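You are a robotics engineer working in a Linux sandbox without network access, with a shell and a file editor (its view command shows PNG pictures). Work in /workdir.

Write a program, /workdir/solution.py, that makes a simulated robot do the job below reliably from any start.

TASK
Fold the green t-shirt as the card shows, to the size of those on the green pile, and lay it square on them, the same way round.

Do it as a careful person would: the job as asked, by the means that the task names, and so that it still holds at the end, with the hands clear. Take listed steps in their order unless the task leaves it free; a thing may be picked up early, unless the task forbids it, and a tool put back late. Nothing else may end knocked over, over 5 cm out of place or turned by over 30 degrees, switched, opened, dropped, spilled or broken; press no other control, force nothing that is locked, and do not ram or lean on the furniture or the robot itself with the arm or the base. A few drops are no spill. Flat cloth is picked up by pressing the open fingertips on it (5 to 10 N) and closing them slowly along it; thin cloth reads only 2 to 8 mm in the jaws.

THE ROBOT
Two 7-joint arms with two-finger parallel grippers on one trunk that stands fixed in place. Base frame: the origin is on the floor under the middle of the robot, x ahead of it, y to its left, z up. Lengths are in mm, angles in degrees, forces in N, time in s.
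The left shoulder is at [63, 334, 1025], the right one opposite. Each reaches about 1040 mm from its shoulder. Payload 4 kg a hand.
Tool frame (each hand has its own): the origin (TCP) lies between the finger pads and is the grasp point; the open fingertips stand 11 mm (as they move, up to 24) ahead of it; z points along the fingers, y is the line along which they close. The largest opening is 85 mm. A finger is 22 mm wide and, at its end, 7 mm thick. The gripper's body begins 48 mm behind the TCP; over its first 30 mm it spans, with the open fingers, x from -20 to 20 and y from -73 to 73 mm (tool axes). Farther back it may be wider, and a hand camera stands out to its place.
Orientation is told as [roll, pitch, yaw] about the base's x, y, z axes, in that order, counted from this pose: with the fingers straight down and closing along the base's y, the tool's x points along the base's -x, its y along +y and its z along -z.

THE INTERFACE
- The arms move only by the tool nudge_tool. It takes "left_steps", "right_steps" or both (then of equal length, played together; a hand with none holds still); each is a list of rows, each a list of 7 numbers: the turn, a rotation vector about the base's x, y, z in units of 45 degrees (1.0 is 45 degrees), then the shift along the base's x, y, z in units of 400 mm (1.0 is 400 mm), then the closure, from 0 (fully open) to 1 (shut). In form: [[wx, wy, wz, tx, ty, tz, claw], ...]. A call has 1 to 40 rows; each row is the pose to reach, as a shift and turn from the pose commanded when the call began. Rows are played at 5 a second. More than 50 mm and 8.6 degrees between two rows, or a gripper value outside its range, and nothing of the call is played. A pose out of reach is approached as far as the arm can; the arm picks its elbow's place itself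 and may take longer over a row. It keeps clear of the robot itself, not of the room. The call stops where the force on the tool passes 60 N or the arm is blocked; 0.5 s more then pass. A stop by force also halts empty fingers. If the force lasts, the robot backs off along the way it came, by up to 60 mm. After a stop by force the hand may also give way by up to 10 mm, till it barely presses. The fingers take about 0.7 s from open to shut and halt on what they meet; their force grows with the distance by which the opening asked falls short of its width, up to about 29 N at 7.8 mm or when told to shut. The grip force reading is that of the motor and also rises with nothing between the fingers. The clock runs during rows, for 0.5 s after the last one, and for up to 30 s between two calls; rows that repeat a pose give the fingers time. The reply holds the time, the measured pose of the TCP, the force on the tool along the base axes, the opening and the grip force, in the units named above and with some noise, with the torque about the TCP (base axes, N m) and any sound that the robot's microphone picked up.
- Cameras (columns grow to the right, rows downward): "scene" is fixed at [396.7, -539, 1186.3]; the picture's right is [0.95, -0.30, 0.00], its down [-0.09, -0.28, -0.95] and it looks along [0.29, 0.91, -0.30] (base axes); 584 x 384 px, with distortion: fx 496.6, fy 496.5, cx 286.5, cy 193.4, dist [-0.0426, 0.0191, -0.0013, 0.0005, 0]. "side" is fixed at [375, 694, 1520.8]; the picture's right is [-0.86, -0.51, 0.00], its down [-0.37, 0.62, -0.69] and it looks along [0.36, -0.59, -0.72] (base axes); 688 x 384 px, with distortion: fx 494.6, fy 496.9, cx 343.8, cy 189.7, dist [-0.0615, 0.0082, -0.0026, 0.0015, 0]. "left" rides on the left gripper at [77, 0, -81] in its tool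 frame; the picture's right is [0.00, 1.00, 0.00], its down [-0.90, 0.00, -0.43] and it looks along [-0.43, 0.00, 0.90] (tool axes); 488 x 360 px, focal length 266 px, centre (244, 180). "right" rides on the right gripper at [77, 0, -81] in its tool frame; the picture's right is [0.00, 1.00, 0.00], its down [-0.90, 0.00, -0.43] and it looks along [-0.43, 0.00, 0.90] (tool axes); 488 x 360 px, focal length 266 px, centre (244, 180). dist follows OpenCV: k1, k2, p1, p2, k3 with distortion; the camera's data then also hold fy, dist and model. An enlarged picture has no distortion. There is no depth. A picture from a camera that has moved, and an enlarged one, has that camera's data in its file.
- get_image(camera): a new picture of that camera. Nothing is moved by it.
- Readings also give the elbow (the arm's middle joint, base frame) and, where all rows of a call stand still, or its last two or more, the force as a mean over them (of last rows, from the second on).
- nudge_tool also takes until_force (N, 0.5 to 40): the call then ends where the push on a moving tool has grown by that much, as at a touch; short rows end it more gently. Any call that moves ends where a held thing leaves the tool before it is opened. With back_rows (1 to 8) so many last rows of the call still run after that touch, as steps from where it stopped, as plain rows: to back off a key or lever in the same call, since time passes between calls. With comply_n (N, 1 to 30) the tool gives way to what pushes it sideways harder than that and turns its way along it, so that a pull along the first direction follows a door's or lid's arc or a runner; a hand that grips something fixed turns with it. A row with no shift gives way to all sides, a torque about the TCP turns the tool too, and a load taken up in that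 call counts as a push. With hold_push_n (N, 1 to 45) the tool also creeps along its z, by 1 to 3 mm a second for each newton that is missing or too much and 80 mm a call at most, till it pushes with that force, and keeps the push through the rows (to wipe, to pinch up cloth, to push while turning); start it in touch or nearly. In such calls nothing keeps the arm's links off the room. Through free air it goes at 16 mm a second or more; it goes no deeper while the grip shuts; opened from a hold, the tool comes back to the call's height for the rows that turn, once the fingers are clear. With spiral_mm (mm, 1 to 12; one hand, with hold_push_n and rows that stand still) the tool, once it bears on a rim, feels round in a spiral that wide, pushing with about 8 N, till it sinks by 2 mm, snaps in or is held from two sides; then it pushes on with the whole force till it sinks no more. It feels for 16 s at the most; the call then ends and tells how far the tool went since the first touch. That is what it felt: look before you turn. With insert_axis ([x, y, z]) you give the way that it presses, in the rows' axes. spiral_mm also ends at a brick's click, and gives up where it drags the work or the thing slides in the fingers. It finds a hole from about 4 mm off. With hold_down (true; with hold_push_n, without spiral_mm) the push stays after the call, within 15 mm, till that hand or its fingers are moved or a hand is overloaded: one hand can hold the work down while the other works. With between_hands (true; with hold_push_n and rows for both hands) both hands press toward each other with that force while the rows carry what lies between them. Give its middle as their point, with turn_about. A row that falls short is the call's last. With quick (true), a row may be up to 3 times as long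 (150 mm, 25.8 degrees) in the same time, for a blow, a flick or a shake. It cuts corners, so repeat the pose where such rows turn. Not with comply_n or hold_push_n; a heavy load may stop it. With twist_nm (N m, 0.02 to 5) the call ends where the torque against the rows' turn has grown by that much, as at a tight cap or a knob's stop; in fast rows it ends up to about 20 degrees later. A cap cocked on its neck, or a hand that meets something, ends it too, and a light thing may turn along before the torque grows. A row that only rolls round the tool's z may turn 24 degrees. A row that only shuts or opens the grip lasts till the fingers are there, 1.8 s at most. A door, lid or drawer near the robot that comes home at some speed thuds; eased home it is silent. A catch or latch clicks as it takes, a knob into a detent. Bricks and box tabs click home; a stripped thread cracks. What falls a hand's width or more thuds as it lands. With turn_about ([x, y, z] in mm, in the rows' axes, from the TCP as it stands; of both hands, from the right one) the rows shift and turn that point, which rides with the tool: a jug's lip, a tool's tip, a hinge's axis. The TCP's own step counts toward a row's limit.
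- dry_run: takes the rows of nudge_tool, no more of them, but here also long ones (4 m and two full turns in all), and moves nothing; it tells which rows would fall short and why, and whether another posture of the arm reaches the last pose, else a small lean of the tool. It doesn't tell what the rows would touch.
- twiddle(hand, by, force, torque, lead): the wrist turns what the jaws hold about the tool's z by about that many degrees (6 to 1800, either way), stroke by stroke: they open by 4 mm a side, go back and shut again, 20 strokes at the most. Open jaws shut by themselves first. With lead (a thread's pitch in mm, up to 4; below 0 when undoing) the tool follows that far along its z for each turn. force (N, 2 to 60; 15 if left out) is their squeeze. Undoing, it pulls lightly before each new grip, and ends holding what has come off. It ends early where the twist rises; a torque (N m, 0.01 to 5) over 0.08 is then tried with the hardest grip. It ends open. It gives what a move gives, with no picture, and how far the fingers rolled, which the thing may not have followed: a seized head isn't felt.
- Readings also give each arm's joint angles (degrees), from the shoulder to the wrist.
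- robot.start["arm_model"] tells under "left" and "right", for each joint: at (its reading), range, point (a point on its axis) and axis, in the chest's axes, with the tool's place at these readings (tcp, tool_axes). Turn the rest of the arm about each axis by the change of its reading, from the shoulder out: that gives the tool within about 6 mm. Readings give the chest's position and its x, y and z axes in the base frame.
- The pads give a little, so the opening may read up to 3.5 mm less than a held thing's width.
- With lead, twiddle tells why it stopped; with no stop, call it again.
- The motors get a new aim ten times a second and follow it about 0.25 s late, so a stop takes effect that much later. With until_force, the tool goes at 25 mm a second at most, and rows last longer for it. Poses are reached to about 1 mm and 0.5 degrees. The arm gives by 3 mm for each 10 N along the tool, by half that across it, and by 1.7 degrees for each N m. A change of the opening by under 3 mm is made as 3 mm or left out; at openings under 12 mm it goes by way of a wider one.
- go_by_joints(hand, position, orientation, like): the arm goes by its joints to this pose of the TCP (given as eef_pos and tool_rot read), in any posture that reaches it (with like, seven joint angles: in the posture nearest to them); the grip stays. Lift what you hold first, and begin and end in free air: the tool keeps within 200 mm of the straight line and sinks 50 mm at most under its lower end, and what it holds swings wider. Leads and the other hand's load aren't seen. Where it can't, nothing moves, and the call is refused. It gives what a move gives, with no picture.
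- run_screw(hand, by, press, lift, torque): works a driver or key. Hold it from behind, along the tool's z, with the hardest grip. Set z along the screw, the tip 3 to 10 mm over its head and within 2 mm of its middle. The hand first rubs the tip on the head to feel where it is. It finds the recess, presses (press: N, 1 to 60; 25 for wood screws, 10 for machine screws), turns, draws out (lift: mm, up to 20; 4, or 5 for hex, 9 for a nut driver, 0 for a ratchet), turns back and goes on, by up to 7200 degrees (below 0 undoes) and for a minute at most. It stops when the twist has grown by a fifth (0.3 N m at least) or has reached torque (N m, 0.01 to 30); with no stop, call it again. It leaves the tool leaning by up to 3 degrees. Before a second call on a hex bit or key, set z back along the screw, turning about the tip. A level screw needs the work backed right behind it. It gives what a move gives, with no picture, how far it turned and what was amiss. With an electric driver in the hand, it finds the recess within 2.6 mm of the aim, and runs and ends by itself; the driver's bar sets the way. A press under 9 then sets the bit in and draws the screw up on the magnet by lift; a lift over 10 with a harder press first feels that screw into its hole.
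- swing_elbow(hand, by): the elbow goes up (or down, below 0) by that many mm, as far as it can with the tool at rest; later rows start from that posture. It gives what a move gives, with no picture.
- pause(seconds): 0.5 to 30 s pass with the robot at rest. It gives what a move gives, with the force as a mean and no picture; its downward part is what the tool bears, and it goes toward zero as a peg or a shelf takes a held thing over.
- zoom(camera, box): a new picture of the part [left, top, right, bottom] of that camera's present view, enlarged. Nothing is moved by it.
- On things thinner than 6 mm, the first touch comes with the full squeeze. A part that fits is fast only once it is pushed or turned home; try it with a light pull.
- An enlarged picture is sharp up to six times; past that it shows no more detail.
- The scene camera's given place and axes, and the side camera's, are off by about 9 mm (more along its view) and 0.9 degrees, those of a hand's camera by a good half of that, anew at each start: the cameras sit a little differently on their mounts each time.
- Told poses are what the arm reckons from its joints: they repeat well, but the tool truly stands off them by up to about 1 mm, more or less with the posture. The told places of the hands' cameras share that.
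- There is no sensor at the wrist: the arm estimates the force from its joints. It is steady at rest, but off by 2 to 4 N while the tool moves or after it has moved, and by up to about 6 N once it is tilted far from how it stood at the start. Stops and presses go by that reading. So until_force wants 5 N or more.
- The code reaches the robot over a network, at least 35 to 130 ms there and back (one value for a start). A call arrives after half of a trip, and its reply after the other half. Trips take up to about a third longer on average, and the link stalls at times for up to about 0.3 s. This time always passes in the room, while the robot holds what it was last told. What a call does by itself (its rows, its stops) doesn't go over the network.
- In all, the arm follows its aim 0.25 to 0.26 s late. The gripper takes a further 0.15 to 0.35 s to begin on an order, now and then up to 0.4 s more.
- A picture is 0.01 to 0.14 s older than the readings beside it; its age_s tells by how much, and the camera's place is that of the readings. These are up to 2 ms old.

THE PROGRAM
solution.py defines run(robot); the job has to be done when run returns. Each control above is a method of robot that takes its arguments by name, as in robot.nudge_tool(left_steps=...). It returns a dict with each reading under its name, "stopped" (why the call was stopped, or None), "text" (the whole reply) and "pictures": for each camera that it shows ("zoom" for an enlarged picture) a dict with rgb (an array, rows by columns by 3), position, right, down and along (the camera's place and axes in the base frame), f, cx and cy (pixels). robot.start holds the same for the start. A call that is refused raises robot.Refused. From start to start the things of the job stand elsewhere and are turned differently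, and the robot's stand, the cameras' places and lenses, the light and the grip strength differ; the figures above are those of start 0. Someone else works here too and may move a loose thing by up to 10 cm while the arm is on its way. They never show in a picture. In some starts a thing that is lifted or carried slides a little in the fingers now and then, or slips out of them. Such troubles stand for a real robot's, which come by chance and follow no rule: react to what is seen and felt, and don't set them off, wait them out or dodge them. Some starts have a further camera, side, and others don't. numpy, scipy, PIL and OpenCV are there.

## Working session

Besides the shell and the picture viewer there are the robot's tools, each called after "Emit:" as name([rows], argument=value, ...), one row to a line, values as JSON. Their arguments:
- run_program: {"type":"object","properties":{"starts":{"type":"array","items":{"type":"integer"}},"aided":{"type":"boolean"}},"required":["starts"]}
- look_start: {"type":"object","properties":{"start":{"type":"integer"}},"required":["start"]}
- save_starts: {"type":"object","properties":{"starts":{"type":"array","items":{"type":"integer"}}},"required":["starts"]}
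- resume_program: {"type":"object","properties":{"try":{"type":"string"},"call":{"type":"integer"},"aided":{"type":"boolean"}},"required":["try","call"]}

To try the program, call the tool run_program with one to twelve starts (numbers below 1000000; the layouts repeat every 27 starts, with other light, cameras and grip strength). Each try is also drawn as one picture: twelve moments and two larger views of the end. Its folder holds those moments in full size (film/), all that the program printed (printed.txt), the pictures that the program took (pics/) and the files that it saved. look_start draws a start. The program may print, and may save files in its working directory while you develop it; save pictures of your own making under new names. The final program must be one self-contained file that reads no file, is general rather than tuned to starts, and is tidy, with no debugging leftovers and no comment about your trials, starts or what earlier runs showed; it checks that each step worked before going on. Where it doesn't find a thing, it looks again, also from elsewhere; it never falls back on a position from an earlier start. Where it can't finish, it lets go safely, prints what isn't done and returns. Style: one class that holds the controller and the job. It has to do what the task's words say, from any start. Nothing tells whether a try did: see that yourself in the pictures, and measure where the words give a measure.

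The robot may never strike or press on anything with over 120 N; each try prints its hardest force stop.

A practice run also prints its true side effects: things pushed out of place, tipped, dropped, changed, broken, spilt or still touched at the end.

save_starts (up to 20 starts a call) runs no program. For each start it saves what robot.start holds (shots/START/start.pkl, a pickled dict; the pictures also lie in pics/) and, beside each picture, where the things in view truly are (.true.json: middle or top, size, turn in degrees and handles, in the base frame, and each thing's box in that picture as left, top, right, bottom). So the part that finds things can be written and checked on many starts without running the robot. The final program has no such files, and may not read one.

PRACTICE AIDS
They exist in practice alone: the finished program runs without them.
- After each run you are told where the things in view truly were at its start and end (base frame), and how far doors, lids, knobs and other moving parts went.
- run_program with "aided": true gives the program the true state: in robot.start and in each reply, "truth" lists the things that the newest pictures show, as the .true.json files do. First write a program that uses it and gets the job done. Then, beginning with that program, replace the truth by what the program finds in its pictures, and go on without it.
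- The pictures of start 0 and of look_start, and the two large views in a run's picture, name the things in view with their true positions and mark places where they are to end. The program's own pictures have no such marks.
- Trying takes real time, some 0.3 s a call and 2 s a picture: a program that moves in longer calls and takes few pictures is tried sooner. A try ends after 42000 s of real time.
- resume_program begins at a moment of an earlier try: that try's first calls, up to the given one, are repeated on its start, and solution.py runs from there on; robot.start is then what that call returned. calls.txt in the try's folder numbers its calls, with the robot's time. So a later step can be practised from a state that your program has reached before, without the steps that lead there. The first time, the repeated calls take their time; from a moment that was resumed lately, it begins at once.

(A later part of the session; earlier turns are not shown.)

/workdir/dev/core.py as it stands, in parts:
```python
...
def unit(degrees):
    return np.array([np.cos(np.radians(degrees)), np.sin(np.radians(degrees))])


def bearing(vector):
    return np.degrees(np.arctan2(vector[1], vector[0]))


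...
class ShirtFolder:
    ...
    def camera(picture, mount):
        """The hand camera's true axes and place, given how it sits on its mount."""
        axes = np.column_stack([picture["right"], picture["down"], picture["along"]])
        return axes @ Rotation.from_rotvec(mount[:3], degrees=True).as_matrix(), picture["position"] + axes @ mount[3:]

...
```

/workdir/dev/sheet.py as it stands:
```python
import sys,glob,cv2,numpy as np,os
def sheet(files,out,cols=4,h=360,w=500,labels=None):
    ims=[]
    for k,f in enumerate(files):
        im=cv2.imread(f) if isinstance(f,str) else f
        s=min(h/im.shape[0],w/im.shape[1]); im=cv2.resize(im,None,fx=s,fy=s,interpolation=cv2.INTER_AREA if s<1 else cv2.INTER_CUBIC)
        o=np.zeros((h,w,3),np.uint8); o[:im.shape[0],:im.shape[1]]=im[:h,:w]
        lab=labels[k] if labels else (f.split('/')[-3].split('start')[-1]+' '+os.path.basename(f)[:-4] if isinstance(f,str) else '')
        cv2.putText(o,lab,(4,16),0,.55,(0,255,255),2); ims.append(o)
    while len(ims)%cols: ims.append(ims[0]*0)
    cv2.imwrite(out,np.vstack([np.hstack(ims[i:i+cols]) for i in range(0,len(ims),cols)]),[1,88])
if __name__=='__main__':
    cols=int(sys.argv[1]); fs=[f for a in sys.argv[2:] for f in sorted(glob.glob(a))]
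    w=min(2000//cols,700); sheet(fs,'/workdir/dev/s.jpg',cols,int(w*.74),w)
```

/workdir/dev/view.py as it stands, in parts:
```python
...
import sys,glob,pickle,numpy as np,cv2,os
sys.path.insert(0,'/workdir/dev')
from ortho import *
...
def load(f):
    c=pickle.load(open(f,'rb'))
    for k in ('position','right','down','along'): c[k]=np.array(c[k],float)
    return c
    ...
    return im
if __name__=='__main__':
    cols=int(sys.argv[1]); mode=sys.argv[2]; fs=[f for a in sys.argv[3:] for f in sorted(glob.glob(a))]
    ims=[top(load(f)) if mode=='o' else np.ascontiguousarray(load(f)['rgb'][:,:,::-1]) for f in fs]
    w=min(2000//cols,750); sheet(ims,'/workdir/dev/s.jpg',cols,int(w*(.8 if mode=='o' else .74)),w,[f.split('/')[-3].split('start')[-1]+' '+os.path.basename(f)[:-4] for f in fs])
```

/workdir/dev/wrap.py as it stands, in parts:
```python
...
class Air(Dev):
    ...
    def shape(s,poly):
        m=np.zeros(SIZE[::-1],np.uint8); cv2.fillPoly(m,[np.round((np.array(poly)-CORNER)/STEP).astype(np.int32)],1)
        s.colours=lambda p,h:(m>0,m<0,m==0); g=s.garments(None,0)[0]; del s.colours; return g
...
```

```bash
cd /workdir; ls runs/012_start0/my; cut -c1-330 runs/012_start0/log.txt | sed 's/np.float64//g' | tail -n +17
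```

```text
001_prep_look.pkl
002_prep_look.pkl
003_prep_look.pkl
004_prep_look.pkl
005_prep_look.pkl
006_prep_look.pkl
007_prep_look.pkl
008_prep_all.pkl
009_prep_zoom.pkl
010_shake_shut.pkl
011_shake_end.pkl
012_shake_all.pkl
013_shake_zoom.pkl
014_stretch_shut.pkl
015_stretch_shut.pkl
016_stretch_end.pkl
017_stretch_end.pkl
018_stretch_all.pkl
019_stretch_zoom.pkl
020_spread_shut.pkl
021_spread_shut.pkl
022_spread_end.pkl
023_spread_end.pkl
024_spread_all.pkl
025_spread_zoom.pkl
026_spread_shut.pkl
027_spread_shut.pkl
028_spread_end.pkl
029_spread_end.pkl
030_spread_all.pkl
031_spread_zoom.pkl
032_side_shut.pkl
033_side_shut.pkl
034_side_end.pkl
035_side_end.pkl
036_side_all.pkl
037_side_zoom.pkl
038_hem_look.pkl
039_hem_shut.pkl
040_hem_shut.pkl
041_hem_glance.pkl
042_hem_glance.pkl
043_hem_end.pkl
044_hem_end.pkl
045_hem_all.pkl
046_hem_zoom.pkl
047_turn_look.pkl
048_turn_shut.pkl
049_turn_shut.pkl
050_turn_glance.pkl
051_turn_glance.pkl
052_turn_end.pkl
053_turn_end.pkl
054_turn_look.pkl
055_turn_zoom.pkl
056_turn_look.pkl
057_turn_final.pkl
  #18 t=45.0 real=85 l:[610.6, -82.3, 339.7, -37.3, 19.8, -15.4] F[0.1, 0.3, -0.6] o85.2 j7=4.0 r:[420.1, -430.2, 289.9, -0.2, 15.2, -0.4] F[0.1, -0.8, -0.5] o85.2 j7=21.1 
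  box {'middle': [665.1, -127.7], 'width': 179.1, 'length': 218.3, 'out': 2.2} 6.0 0.95
  box {'middle': [643.2, 107.2], 'width': 36.4, 'length': 170.8, 'out': 173.2} -168.2 2.84
PREP mount [0.6, 0.2, 0.1, -0.1, 5.0, 5.0] table 740.7 edge 496.0 pile h 33.2 room [(884.5), (872.5), (863.5), (992.5), (1200.0)] [{'name': 'folded green t-shirt', 'centre': [664.0, -128.0, 771.0], 'size': [189.0, 229.0, 21.0], 'yaw': -84.0, 'tilt': 0, 'foot_top_z': [761.0, 782.0
  #20 t=48.7 real=92 l:[609.4, 430.4, 439.8, -0.0, 15.1, -0.0] F[0.2, 0.8, -1.8] o85.2 j7=17.8 r:[420.0, -429.9, 289.9, 0.3, 14.9, 0.6] F[-1.2, -0.5, 0.0] o85.2 j7=22.8 
SURVEY 8 prep 35523 0 {'centre': [652.0, 174.0, 766.0], 'top_z': 813.0, 'own_corners': [[670.0, 167.0, 741.0], [636.0, 225.0, 741.0], [614.0, 261.0, 745.0], [719.0, 101.0, 741.0]], 'lies_open': 0.24, 'neck': [652.0, 289.0, 741.0]}
  side {'neck': (0.47), 'sleeve': (0.7), 'side': (0.09), 'hem': (0.0)} [656.8, 328.0] -136.1 fold None
== shake_out
  pinch {'left': ([729.0, 91.0], 132)} (40,) {'thickness': 12}
  #23 t=52.4 real=105 l:[729.9, 91.0, 31.7, -47.2, 2.0, -2.3] F[0.7, 0.3, -1.8] o40.5 j7=31.9 
  #24 t=53.3 real=123 l:[728.1, 91.0, 5.7, -47.7, 2.1, -1.9] F[-0.3, 0.3, -0.7] o40.5 j7=32.4 
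  #25 t=57.1 real=261 l:[730.7, 88.8, 1.8, -47.8, 2.2, -1.9] F[-1.8, -0.3, 6.1] o6.0 j7=32.3 
  #27 t=64.9 real=587 l:[640.8, 701.0, 11.6, 32.5, 1.1, 0.7] F[0.3, 1.0, -1.6] o5.7 j7=10.9 
  #29 t=67.2 real=655 l:[640.0, 701.3, 70.9, 32.5, 1.1, 0.7] F[0.6, 0.3, -2.5] o33.6 j7=9.8 
  #30 t=71.0 real=664 l:[610.6, 431.0, 438.6, -0.3, 14.9, 0.0] F[-0.6, 1.4, -0.7] o85.2 j7=17.8 r:[420.2, -430.3, 289.7, -0.1, 15.0, -0.2] F[0.6, -1.9, 0.0] o85.2 j7=21.3 
SURVEY 12 shake 45418 0 {'centre': [600.0, 492.0, 757.0], 'top_z': 788.0, 'own_corners': [[652.0, 441.0, 741.0], [566.0, 292.0, 743.0], [584.0, 327.0, 741.0], [626.0, 685.0, 747.0]], 'lies_open': 0.31, 'neck': [568.0, 509.0, 757.0]}
  side {'neck': (0.68), 'sleeve': (0.57), 'side': (0.0), 'hem': (0.0)} [672.9, 391.7] 164.6 fold None
== stretch_out
  pinch {'left': ([640.9, 702.0], -111), 'right': ([573.7, 299.8], 96)} (30,) {'thickness': 8}
  #33 t=76.5 real=697 l:[640.3, 701.4, 29.2, 68.8, 0.1, 0.1] F[0.9, 0.1, 0.0] o30.0 j7=-24.1 r:[573.1, 300.3, 28.0, 96.2, -3.7, 32.7] F[-0.9, 1.2, -3.3] o30.0 j7=63.8 
  #34 t=77.4 real=718 l:[640.3, 701.8, 3.7, 68.8, 0.1, -0.0] F[-0.1, 1.0, -1.4] o30.0 j7=-23.8 r:[574.3, 299.8, 4.1, 96.2, -3.7, 32.7] F[1.2, 1.0, -1.9] o30.0 j7=64.9 
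  #35 t=82.4 real=903 l:[640.2, 704.0, -0.4, 68.8, 0.0, 0.1] F[-3.1, 0.3, 7.0] o4.8 j7=-23.9 r:[577.3, 309.5, 0.8, 95.9, -2.7, 33.3] F[2.4, 1.3, 7.7] o3.3 j7=64.3 
  #38 t=85.9 real=1061 l:[517.6, 556.3, 364.9, 26.5, 13.4, 6.3] F[-0.1, 0.2, -1.4] o4.8 j7=8.8 r:[511.7, 149.6, 360.8, 47.0, 10.7, 12.3] F[1.6, 1.7, -0.8] o3.3 j7=2.0 
  #39 t=89.9 real=1208 l:[516.9, 628.1, 369.2, 33.3, 12.5, 8.2] F[-0.3, -3.3, -2.0] o4.8 j7=10.1 stopped in row 2 (left hand): the force on the tool changed by as much as was asked; the c
  #40 t=93.4 real=1352 l:[866.0, 596.2, 8.1, 17.7, 25.7, 8.5] F[-0.5, -0.4, -0.3] o4.8 j7=9.3 r:[811.8, 149.0, 9.3, 32.9, 30.2, 19.4] F[1.4, 1.9, 0.0] o3.3 j7=3.2 
  #43 t=96.4 real=1435 l:[864.4, 596.6, 67.0, 17.9, 25.5, 8.5] F[-0.8, 0.5, -0.1] o30.0 j7=7.9 r:[812.1, 148.2, 67.8, 32.9, 30.2, 19.2] F[1.6, -1.3, 0.4] o30.0 j7=2.8 
  #44 t=101.6 real=1447 l:[610.2, 431.3, 440.9, -0.2, 14.9, -0.2] F[0.0, 0.9, -1.3] o84.9 j7=17.4 r:[420.0, -429.9, 290.4, -0.3, 14.9, 0.0] F[-0.8, -0.2, -0.9] o85.2 j7=21.6 
SURVEY 18 stretch 96221 402 {'centre': [760.0, 400.0, 747.0], 'top_z': 775.0, 'own_corners': [[723.0, 364.0, 742.0], [818.0, 151.0, 754.0], [543.0, 304.0, 749.0], [853.0, 587.0, 741.0]], 'lies_open': 0.64, 'neck': [654.0, 539.0, 746.0]}
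  side {'neck': (0.84), 'sleeve': (0.9), 'side': (0.93), 'hem': (0.2)} [644.4, 544.4] -45.1 fold (array([294.72390847, -84.43361529]), (210.51267212447326))
  ready False
== spread
  pinch {'left': ([554.7, 300.1], -45), 'right': ([827.8, 157.6], -45)} (26,) {'thickness': 4}
  #47 t=106.5 real=1462 l:[554.9, 299.5, 24.8, -44.9, 0.2, 0.1] F[0.0, 0.2, 0.1] o26.1 j7=47.2 r:[828.0, 159.4, 26.9, 7.0, 46.8, 5.8] F[3.0, -1.8, -0.1] o26.4 j7=-49.6 
  #48 t=107.4 real=1484 l:[554.2, 300.7, 1.5, -45.2, 0.0, 0.1] F[-1.2, 0.8, 2.5] o26.1 j7=47.7 r:[828.5, 156.6, 1.8, 6.9, 46.8, 5.7] F[1.5, -2.2, 3.3] o26.4 j7=-50.8 
  #49 t=110.0 real=1555 l:[564.3, 308.7, 1.8, -45.0, 0.0, 0.3] F[-1.8, -0.8, 6.1] o3.3 j7=48.1 r:[833.2, 167.2, 1.9, 6.6, 46.7, 5.9] F[-1.1, -2.7, 7.0] o2.7 j7=-50.4 
  #52 t=119.0 real=1782 l:[717.9, 617.5, 5.4, -102.2, 19.2, -4.6] F[0.3, 0.6, -0.5] o3.3 j7=139.1 r:[741.9, 308.8, 4.2, -49.7, 44.0, 19.9] F[3.1, -1.6, 4.3] o1.5 j7=-106.0 
  #55 t=120.9 real=1836 l:[700.0, 621.6, 65.9, -102.2, 19.3, -4.0] F[-0.7, 0.6, -0.7] o26.4 j7=138.3 r:[723.2, 312.4, 61.4, -50.1, 44.2, 19.4] F[3.4, -2.2, 2.1] o25.5 j7=-104.9 
  #56 t=125.9 real=1848 l:[609.7, 430.0, 439.2, 0.1, 15.3, 0.2] F[0.1, 0.4, 0.3] o85.2 j7=16.1 r:[419.9, -430.6, 289.6, 0.0, 15.0, 0.1] F[-0.1, 1.4, -2.3] o85.2 j7=22.0 
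SURVEY 24 spread 108328 797 {'centre': [701.0, 530.0, 745.0], 'top_z': 767.0, 'own_corners': [[545.0, 347.0, 742.0], [718.0, 312.0, 754.0], [712.0, 629.0, 756.0], [508.0, 677.0, 744.0]], 'lies_open': 0.74, 'neck': [765.0, 710.0, 742.0]}
  side {'neck': (0.9), 'sleeve': (0.88), 'side': (0.84), 'hem': (0.78)} [769.1, 723.9] -100.7 fold (array([99.74506768, 86.09233984]), (2.3024857632380957))
  ready False
== spread
  pinch {'left': ([515.4, 664.9], -101), 'right': ([561.6, 354.5], -101)} (26,) {'thickness': 4}
  #59 t=131.2 real=1863 l:[515.0, 664.9, 23.3, 79.1, -0.0, -0.1] F[0.9, 0.9, -0.5] o26.1 j7=-20.3 r:[561.7, 354.7, 24.2, 79.2, 6.1, 31.4] F[0.1, 0.7, 0.5] o26.4 j7=39.0 
  #60 t=132.2 real=1880 l:[515.6, 665.3, 2.2, 79.6, -0.0, -0.1] F[1.0, 1.1, 0.5] o26.1 j7=-20.1 r:[561.8, 354.7, 2.0, 79.2, 6.1, 31.4] F[0.3, 1.4, 0.3] o26.4 j7=39.8 
  #61 t=134.8 real=1960 l:[528.5, 663.9, 1.6, 79.5, 0.4, -0.1] F[-1.5, 1.3, 6.5] o2.4 j7=-21.2 r:[575.9, 357.6, 1.9, 79.4, 6.1, 31.4] F[-2.5, -0.5, 6.0] o2.4 j7=39.8 
  #64 t=143.2 real=2209 l:[721.9, 615.4, 5.2, 78.4, 19.3, -3.9] F[-0.3, -0.5, -0.2] o2.4 j7=-23.4 r:[742.6, 309.4, 4.0, 78.0, 46.7, 21.4] F[3.1, -3.0, 2.9] o2.4 j7=7.7 
  #67 t=145.1 real=2262 l:[703.9, 619.0, 65.9, 78.4, 19.3, -3.9] F[-0.8, 0.3, 0.6] o26.4 j7=-24.3 r:[722.8, 313.3, 62.8, 78.0, 46.3, 21.4] F[2.0, -1.8, 1.8] o26.4 j7=12.3 
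  #68 t=150.1 real=2275 l:[609.5, 430.0, 438.7, -0.1, 14.7, -0.3] F[-0.6, 1.1, -1.0] o85.2 j7=16.2 r:[420.1, -430.1, 289.8, -0.3, 14.8, 0.0] F[1.1, 0.5, -1.8] o85.2 j7=21.2 
SURVEY 30 spread 107248 0 {'centre': [714.0, 508.0, 746.0], 'top_z': 772.0, 'own_corners': [[711.0, 308.0, 747.0], [555.0, 304.0, 742.0], [524.0, 650.0, 741.0], [715.0, 623.0, 745.0]], 'lies_open': 0.73, 'neck': [783.0, 690.0, 742.0]}
  side {'neck': (0.91), 'sleeve': (0.89), 'side': (0.96), 'hem': (0.62)} [783.5, 698.4] -100.3 fold (array([93.84266824, 75.46781219]), (9.12644502409428))
  ready True
== fold_side
  pinch {'left': ([530.8, 637.3], -100), 'right': ([569.5, 315.0], -100)} (26,) {'thickness': 4}
  #71 t=155.1 real=2290 l:[530.6, 637.9, 23.3, 79.8, -0.1, 0.2] F[-0.2, 1.5, -0.7] o26.4 j7=-24.7 r:[569.9, 314.7, 23.9, 79.9, 4.9, 27.0] F[0.8, 0.8, 1.2] o26.1 j7=44.0 
  #72 t=156.1 real=2307 l:[531.1, 637.3, 2.8, 79.8, -0.1, -0.2] F[1.0, 0.4, 0.2] o26.4 j7=-24.0 r:[569.7, 315.4, 2.1, 79.9, 4.8, 26.6] F[0.7, 0.6, 1.9] o26.1 j7=44.2 
  #73 t=158.7 real=2383 l:[543.8, 636.0, 1.6, 79.8, -0.0, -0.1] F[-1.3, 1.0, 6.9] o2.1 j7=-25.4 r:[583.3, 318.4, 1.5, 80.1, 4.6, 26.6] F[0.0, 0.1, 7.0] o3.3 j7=43.4 
  #76 t=162.3 real=2494 l:[801.0, 575.5, 8.6, 74.4, 12.0, 4.2] F[0.5, 0.6, -0.2] o2.1 j7=-47.2 r:[625.7, 301.0, 7.0, 74.0, 18.6, 20.4] F[0.8, -0.7, -0.3] o3.3 j7=30.9 
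  #79 t=164.0 real=2553 l:[819.2, 572.6, 68.5, 74.6, 12.2, 4.2] F[-0.3, -0.5, -0.8] o26.1 j7=-54.2 r:[644.7, 297.0, 65.0, 74.0, 18.5, 20.3] F[1.4, -1.2, -0.7] o26.1 j7=30.5 
  #80 t=169.1 real=2565 l:[609.8, 429.4, 440.8, -0.3, 15.1, -0.1] F[0.2, 0.5, -0.4] o85.2 j7=17.9 r:[420.0, -429.2, 291.8, 0.2, 15.0, 0.2] F[2.2, 0.9, -0.3] o84.9 j7=21.1 
SURVEY 36 side 70166 0 {'centre': [746.0, 498.0, 748.0], 'top_z': 769.0, 'own_corners': [[720.0, 299.0, 747.0], [641.0, 285.0, 761.0], [819.0, 583.0, 769.0], [718.0, 618.0, 756.0]], 'lies_open': 0.49, 'neck': [778.0, 689.0, 742.0]}
  box {'middle': [745.6, 487.9], 'width': 170.5, 'length': 425.0, 'out': 10.1} 78.1 0.97
== fold_hem
  #83 t=172.8 real=2574 l:[610.1, -84.9, 340.3, -37.2, 19.7, -15.1] F[0.0, -0.7, -0.5] o85.2 j7=3.6 r:[419.9, -429.9, 289.8, -0.2, 14.9, -0.1] F[1.4, -0.3, -0.3] o84.9 j7=20.7 
  box {'middle': [665.1, -127.8], 'width': 179.8, 'length': 218.7, 'out': 2.6} 6.0 0.95
  pinch {'left': ([771.6, 280.5], 168), 'right': ([635.5, 297.0], 168)} (32,) {'thickness': 8, 'right_lean': 25}
  #85 t=177.6 real=2585 l:[771.1, 280.2, 26.8, -12.0, 2.7, -0.6] F[0.9, 0.6, -1.3] o32.4 j7=12.7 r:[635.5, 297.8, 28.2, 2.9, 47.0, 2.6] F[1.4, 0.1, -0.8] o32.1 j7=-73.8 
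  #86 t=178.8 real=2607 l:[772.0, 281.5, 5.1, -11.9, 3.2, -0.7] F[0.3, 0.0, -0.7] o32.1 j7=13.1 r:[635.7, 295.7, 3.6, 3.1, 46.9, 2.4] F[3.3, -1.5, 2.4] o32.1 j7=-75.0 
  #87 t=181.9 real=2712 l:[777.9, 296.9, 2.6, -11.9, 3.5, -0.4] F[-1.6, 1.7, 6.8] o3.9 j7=14.0 r:[644.0, 313.1, 3.1, 2.8, 47.5, 2.3] F[0.0, -4.8, 8.5] o5.7 j7=-73.7 
  #90 t=188.5 real=2941 l:[750.2, 186.5, 148.4, -12.3, 5.2, -1.4] F[-0.4, 0.2, -0.3] o3.6 j7=-13.5 r:[618.4, 219.2, 156.8, -7.6, 25.7, 2.7] F[1.6, -1.3, -1.2] o3.3 j7=-58.4 
  glance {'centre': [692.0, 225.0, 777.0], 'top_z': 918.0, 'own_corners': [[704.0, 171.0, 895.0], [625.0, 217.0, 906.0], [755.0, 262.0, 769.0], [654.0, 301.0, 755.0]], 'lies_open': 0.29, 'neck': [716.0, 372.0, 742.0]}
  #93 t=191.3 real=3058 l:[775.1, 297.9, 18.8, -11.8, 1.8, -0.1] F[-0.4, 0.2, -0.3] o3.6 j7=-4.0 r:[643.8, 337.0, 20.9, -26.9, 36.6, 14.6] F[1.7, 0.1, -0.1] o3.3 j7=-90.2 
  #96 t=193.1 real=3131 l:[779.2, 316.6, 77.6, -11.8, 1.8, -0.1] F[0.2, 1.1, -1.6] o31.5 j7=1.2 r:[647.7, 354.5, 79.0, -26.9, 36.4, 14.5] F[1.6, -1.7, -1.7] o32.1 j7=-87.8 
  #97 t=198.8 real=3165 l:[609.7, 429.7, 440.7, 0.1, 15.1, 0.2] F[-1.3, 0.4, -0.2] o85.2 j7=-7.4 r:[420.5, -428.9, 290.6, -0.1, 15.2, 0.3] F[-0.1, -0.2, 0.3] o85.2 j7=21.8 
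SURVEY 45 hem 36302 0 {'centre': [699.0, 255.0, 755.0], 'top_z': 796.0, 'own_corners': [[733.0, 330.0, 761.0], [654.0, 357.0, 771.0], [756.0, 259.0, 763.0], [654.0, 300.0, 753.0]], 'lies_open': 0.26, 'neck': [716.0, 370.0, 742.0]}
  box {'middle': [702.9, 271.7], 'width': 168.9, 'length': 233.7, 'out': 4.6} 81.4 0.92
== turn_over
  #100 t=202.7 real=3177 l:[609.7, -84.7, 339.3, -37.3, 19.6, -15.2] F[-0.5, 0.5, -0.8] o85.2 j7=-20.7 r:[420.0, -430.0, 289.4, 0.1, 15.0, -0.2] F[-0.1, -0.5, 1.5] o85.2 j7=21.3 
  box {'middle': [664.9, -127.9], 'width': 179.7, 'length': 218.6, 'out': 2.5} 5.9 0.95
  pinch {'left': ([754.5, 162.0], 171), 'right': ([622.5, 191.3], 171)} (44,) {'thickness': 22, 'right_lean': 25}
  #102 t=207.9 real=3203 l:[754.2, 161.6, 42.6, -8.9, 3.0, -0.6] F[-0.2, 0.6, -0.3] o44.1 j7=-22.7 r:[622.2, 191.5, 42.3, -8.6, 25.0, -3.7] F[1.4, -2.6, -0.4] o44.1 j7=-63.2 
  #103 t=209.3 real=3246 l:[754.8, 162.4, 11.0, -8.3, 3.0, -0.5] F[-0.6, 0.2, -0.8] o44.1 j7=-24.0 r:[622.7, 191.2, 11.0, -8.6, 24.6, -3.4] F[0.3, -0.3, 1.7] o44.1 j7=-63.8 
  #104 t=212.4 real=3404 l:[759.2, 182.5, 6.7, -8.5, 3.2, -0.5] F[-1.4, -0.7, 6.0] o7.5 j7=-22.4 r:[632.3, 213.3, 6.7, -8.5, 24.8, -3.4] F[2.5, -2.3, 4.2] o6.9 j7=-63.4 
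  #107 t=218.6 real=3751 l:[814.6, -46.2, 276.1, 95.8, 39.6, -2.1] F[0.1, -0.1, -0.2] o7.2 j7=-148.4 r:[815.1, -178.1, 276.3, 96.0, 22.3, 27.2] F[2.3, -1.3, -3.1] o6.3 j7=87.9 
  glance {'centre': [817.0, -118.0, 941.0], 'top_z': 1042.0, 'own_corners': [[794.0, -84.0, 862.0], [793.0, -174.0, 849.0], [815.0, -67.0, 922.0], [834.0, -159.0, 888.0]], 'lies_open': 0.1, 'neck': [842.0, -139.0, 815.0]}
  #110 t=222.7 real=3987 l:[572.7, -72.0, 50.7, 96.4, 25.1, 5.6] F[1.5, 0.9, 3.5] o7.5 j7=-175.4 r:[574.0, -203.0, 47.8, 95.9, 22.7, 27.2] F[4.9, -1.1, 6.4] o6.3 j7=95.7 
  #113 t=225.2 real=4076 l:[550.0, -73.5, 105.9, 96.2, 24.3, 5.9] F[-1.2, 0.7, -0.2] o43.5 j7=-164.0 r:[552.8, -206.0, 105.7, 95.8, 22.2, 27.3] F[0.7, 1.4, -0.6] o44.4 j7=93.8 
  #114 t=229.6 real=4090 l:[610.1, -85.8, 339.4, -37.6, 19.4, -15.2] F[0.4, 0.3, -0.8] o85.2 j7=-14.1 r:[420.0, -429.8, 290.3, 0.3, 15.1, 0.1] F[0.2, -0.3, -1.6] o85.2 j7=22.7 
FINAL {'centre': [644.0, -139.0, 797.0], 'top_z': 821.0, 'own_corners': [[714.0, -98.0, 788.0], [708.0, -199.0, 794.0], [670.0, -85.0, 791.0], [701.0, -186.0, 807.0]], 'lies_open': 0.29, 'neck': [769.0, -165.0, 783.0]} [{'name': 'folded green t-shirt', 'centre': [664.0, -128.0, 771.0], 'size': [189.0, 229.0, 21.0], 'yaw': -84.0,
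  box {'middle': [664.8, -136.0], 'width': 191.0, 'length': 241.3, 'out': 6.4} 1.8 0.92
  #117 t=234.7 real=4109 l:[367.1, -68.5, 152.6, -9.8, 83.1, -14.2] F[-1.3, -0.2, 1.1] o85.2 j7=-175.3 r:[420.0, -429.8, 290.0, -0.1, 15.1, -0.0] F[-0.4, -1.2, -2.2] o85.2 j7=22.0  left hand out of reach, approached as far as the arm can: row 10 (row 10: joint 6, 7 at its end (1 is at the shoulder); short by 4.0 mm and 1.0 degre
```

```bash
cd /workdir; cat > dev/st.py <<'E'
# usage: st.py RUN glob index cols [x0 x1 y0 y1 | pile] : top views of one stage over all starts
import sys,glob,re,os; sys.path.insert(0,'/workdir/dev')
from view import load
from core import *
from sheet import sheet
def ortho(p,h,c,ang,half,s):
    A,pl=ShirtFolder.camera(p,p['mount']); lens=[[p["f"],0,p["cx"]-.5],[0,p["f"],p["cy"]-.5],[0,0,1]]
    up=unit(ang); le=unit(ang+90); o=np.array(c)+up*half[0]+le*half[1]
    plane=np.column_stack([[*(-le*s),0],[*(-up*s),0],[*o,p['table']+h]-pl])
    im=cv2.warpPerspective(np.ascontiguousarray(p['rgb'][:,:,::-1]),lens@A.T@plane,(int(2*half[1]/s),int(2*half[0]/s)),flags=cv2.INTER_CUBIC|cv2.WARP_INVERSE_MAP)
    return im,lambda q:np.round(np.stack([(o-np.array(q)[...,:2])@le,(o-np.array(q)[...,:2])@up],-1)/s).astype(np.int32)
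if __name__=='__main__':
    run,pat,idx,cols=sys.argv[1:5]; cols=int(cols); box=sys.argv[5:]; ims=[];labs=[]; w=2000//cols
    for d in sorted(glob.glob(f'/workdir/runs/{run}_start*'),key=lambda d:int(d.split('start')[-1])):
        fs=sorted(glob.glob(f'{d}/my/*{pat}*.pkl'))
        try: sel=fs if idx=='all' else [fs[int(i)] for i in idx.split(',')]
        except IndexError: continue
        for f in sel:
            p=load(f)
            if box==['raw']: im=np.ascontiguousarray(p['rgb'][:,:,::-1])
            elif box==['pile']:
                P=p['pile']; im,px=ortho(p,52,P['middle'],bearing(P['axis']),(150,140),280/w); cv2.polylines(im,[px(P['outline'])],True,(0,0,255),1)
            else:
                x0,x1,y0,y1=map(float,box); im,px=ortho(p,7,((x0+x1)/2,(y0+y1)/2),0,((x1-x0)/2,(y1-y0)/2),(y1-y0)/w)
                for x in range(500,1000,100): cv2.putText(im,str(x),(0,int(px([x,0])[1])+4),0,.4,(0,0,255),1)
                for y in range(0,900,100): cv2.putText(im,str(y),(int(px([0,y])[0])-11,im.shape[0]-3),0,.4,(0,0,255),1)
            ims.append(im); labs.append(d.split('start')[-1]+' '+os.path.basename(f)[:-4])
    sheet(ims,'/workdir/dev/s.jpg',cols,int(ims[0].shape[0]*w/ims[0].shape[1]),w,labs)
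E
python3 dev/st.py 012 turn_zoom -1 4 pile
```

```text
(no output)
```

View /workdir/dev/s.jpg

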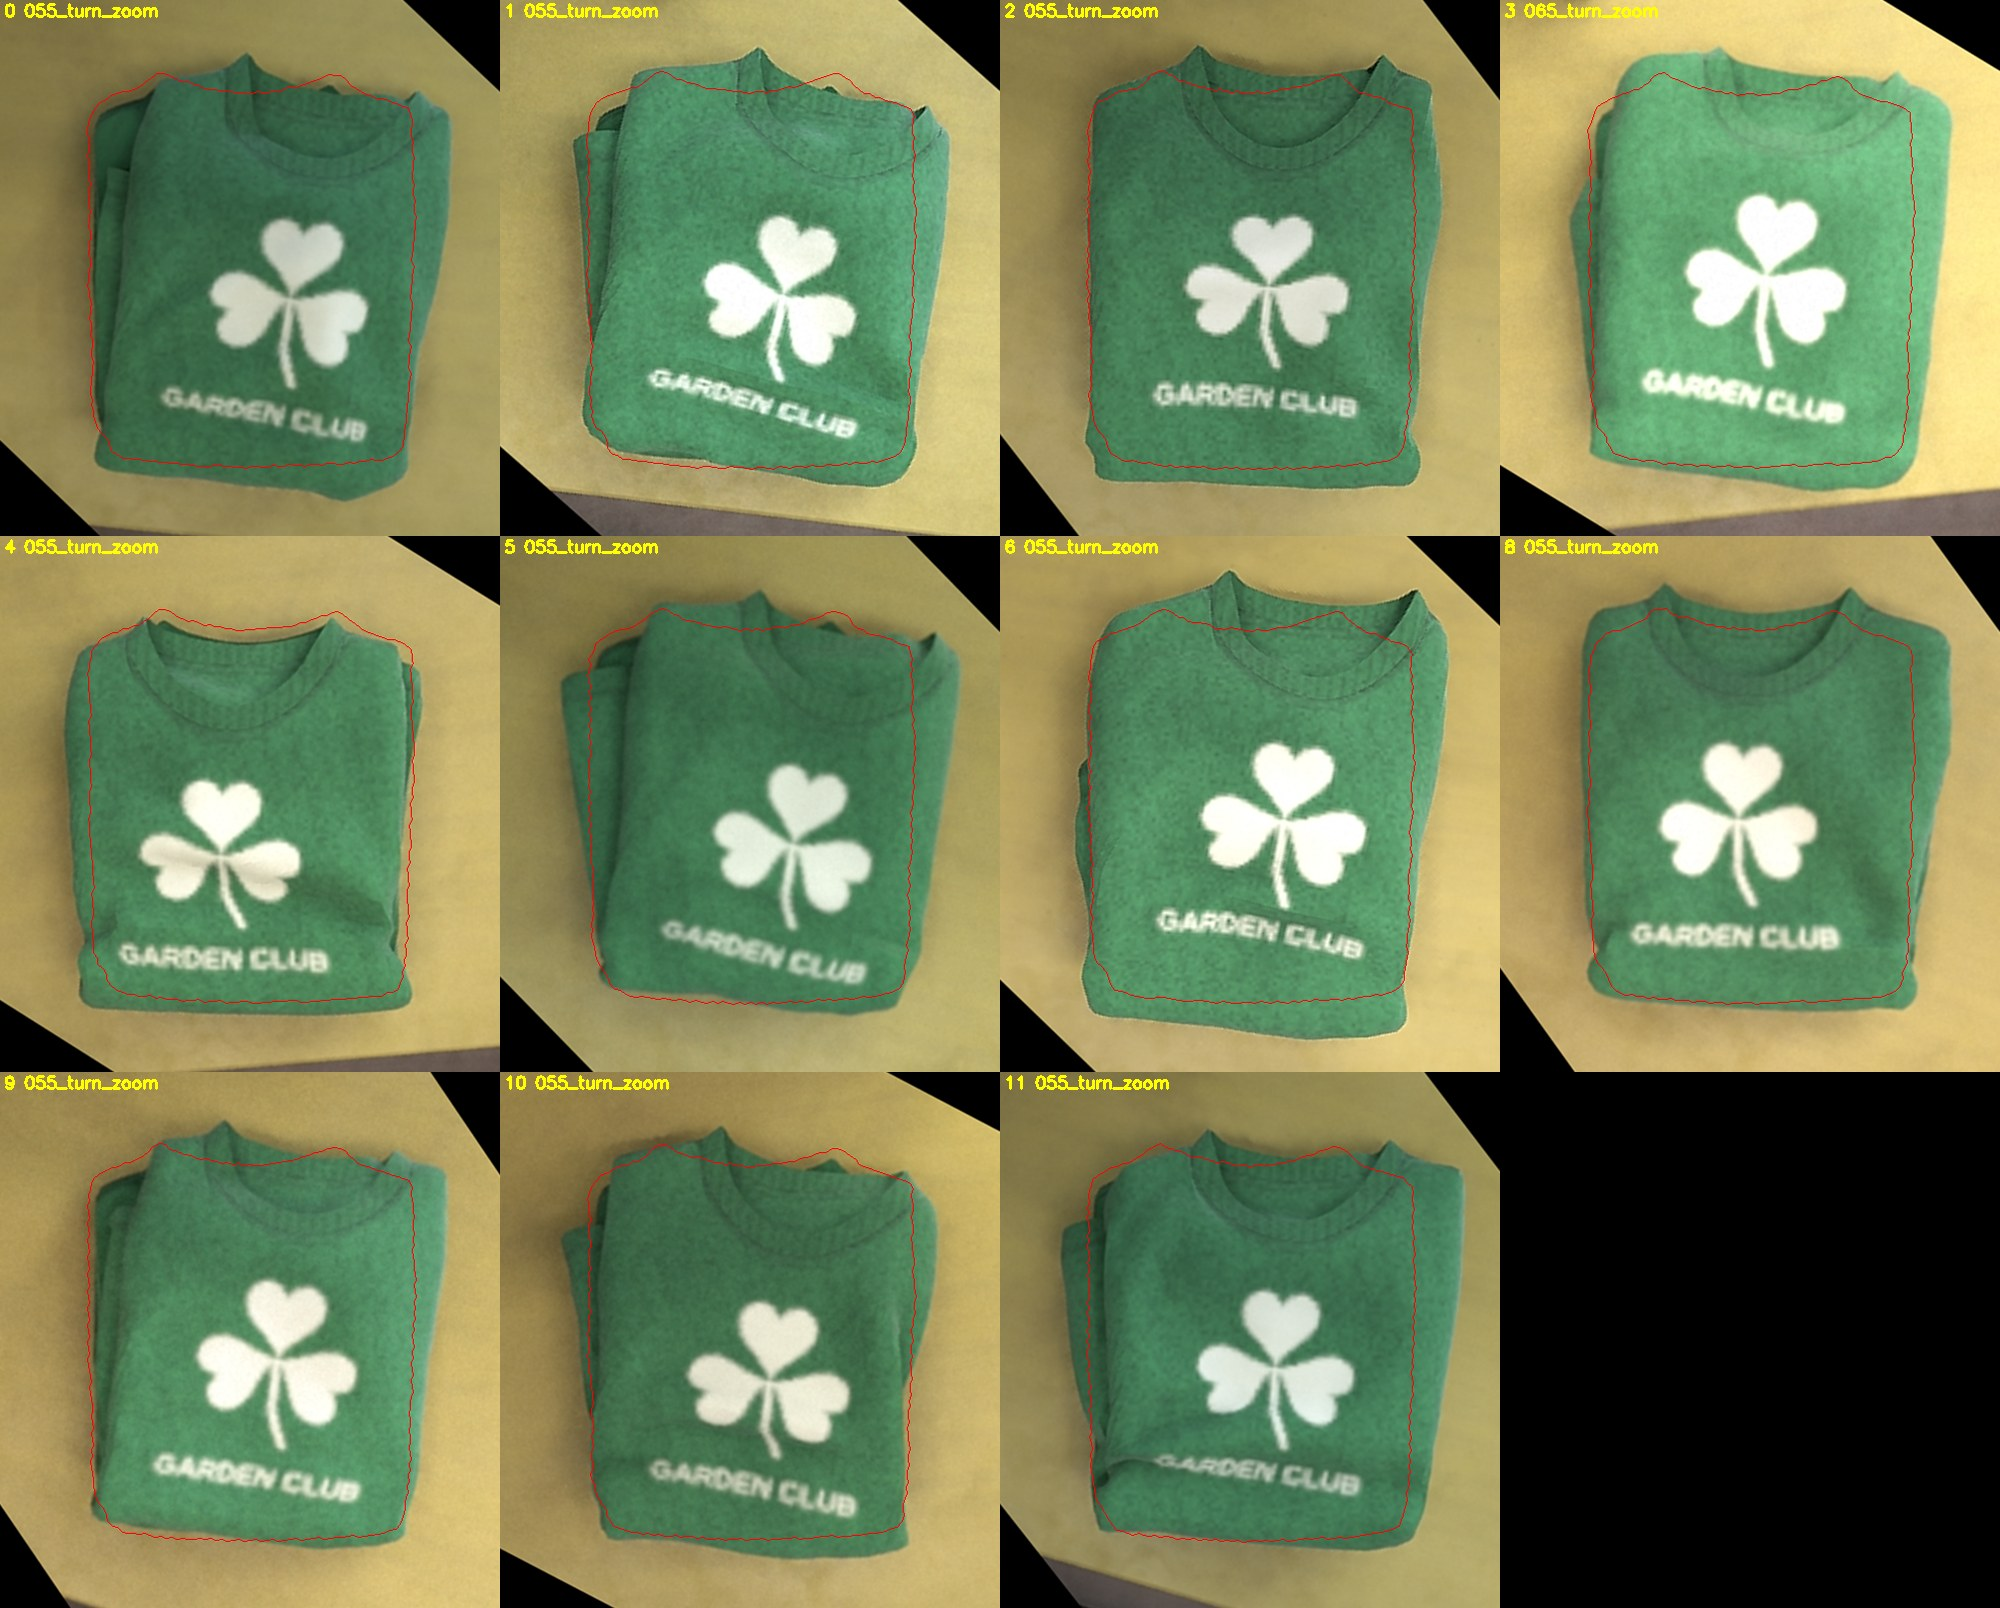

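```bash
cd /workdir; ls; ls dev runs; wc -l dev/core.py; cat solution.py
```

```text
dev
pics
runs
shots
solution.py
start0
dev:
__pycache__
a.jpg
b.jpg
c.jpg
cal.py
core.py
core_012.py
exp3.py
fake.py
kin.py
lib.py
lib2.py
m0.jpg
m12.jpg
m16.jpg
m20.jpg
m24.jpg
m4.jpg
m8.jpg
mont.py
o.jpg
offline.py
ortho.py
par.txt
s.jpg
sheet.py
st.py
view.py
vtest.py
wrap.py
z.jpg

runs:
002_start1
004_start0
005_start0
005_start12
006_start0
006_start1
006_start10
006_start11
006_start2
006_start3
006_start4
006_start5
006_start6
006_start7
006_start8
006_start9
007_start3
008_start11
009_start10
009_start13
009_start14
009_start16
009_start20
009_start22
009_start23
009_start24
009_start25
009_start26
009_start5
009_start6
010_start1
010_start12
010_start15
010_start16
010_start20
010_start26
011_start1
011_start15
011_start16
012_start0
012_start1
012_start10
012_start11
012_start2
012_start3
012_start4
012_start5
012_start6
012_start7
012_start8
012_start9
810 dev/core.py
import sys; sys.path.insert(0,'/workdir/dev')
from wrap import *
V=[(1,330,85,16),(0,330,85,16),(1,450,85,16),(0,450,85,0),(1,330,55,16),(0,330,55,0),(1,450,55,0),(0,450,55,16),(1,230,85,0),(0,230,85,16),(1,230,55,16),(0,230,55,0)]
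def run(robot):
    s=Lenient(robot); s.cap=100; k=int(os.getcwd().split('start')[-1])
    s.PIN,s.DRAG_FROM,s.DROP,s.WIPE=V[k]; s.log('variant',V[k]); s.go()
```

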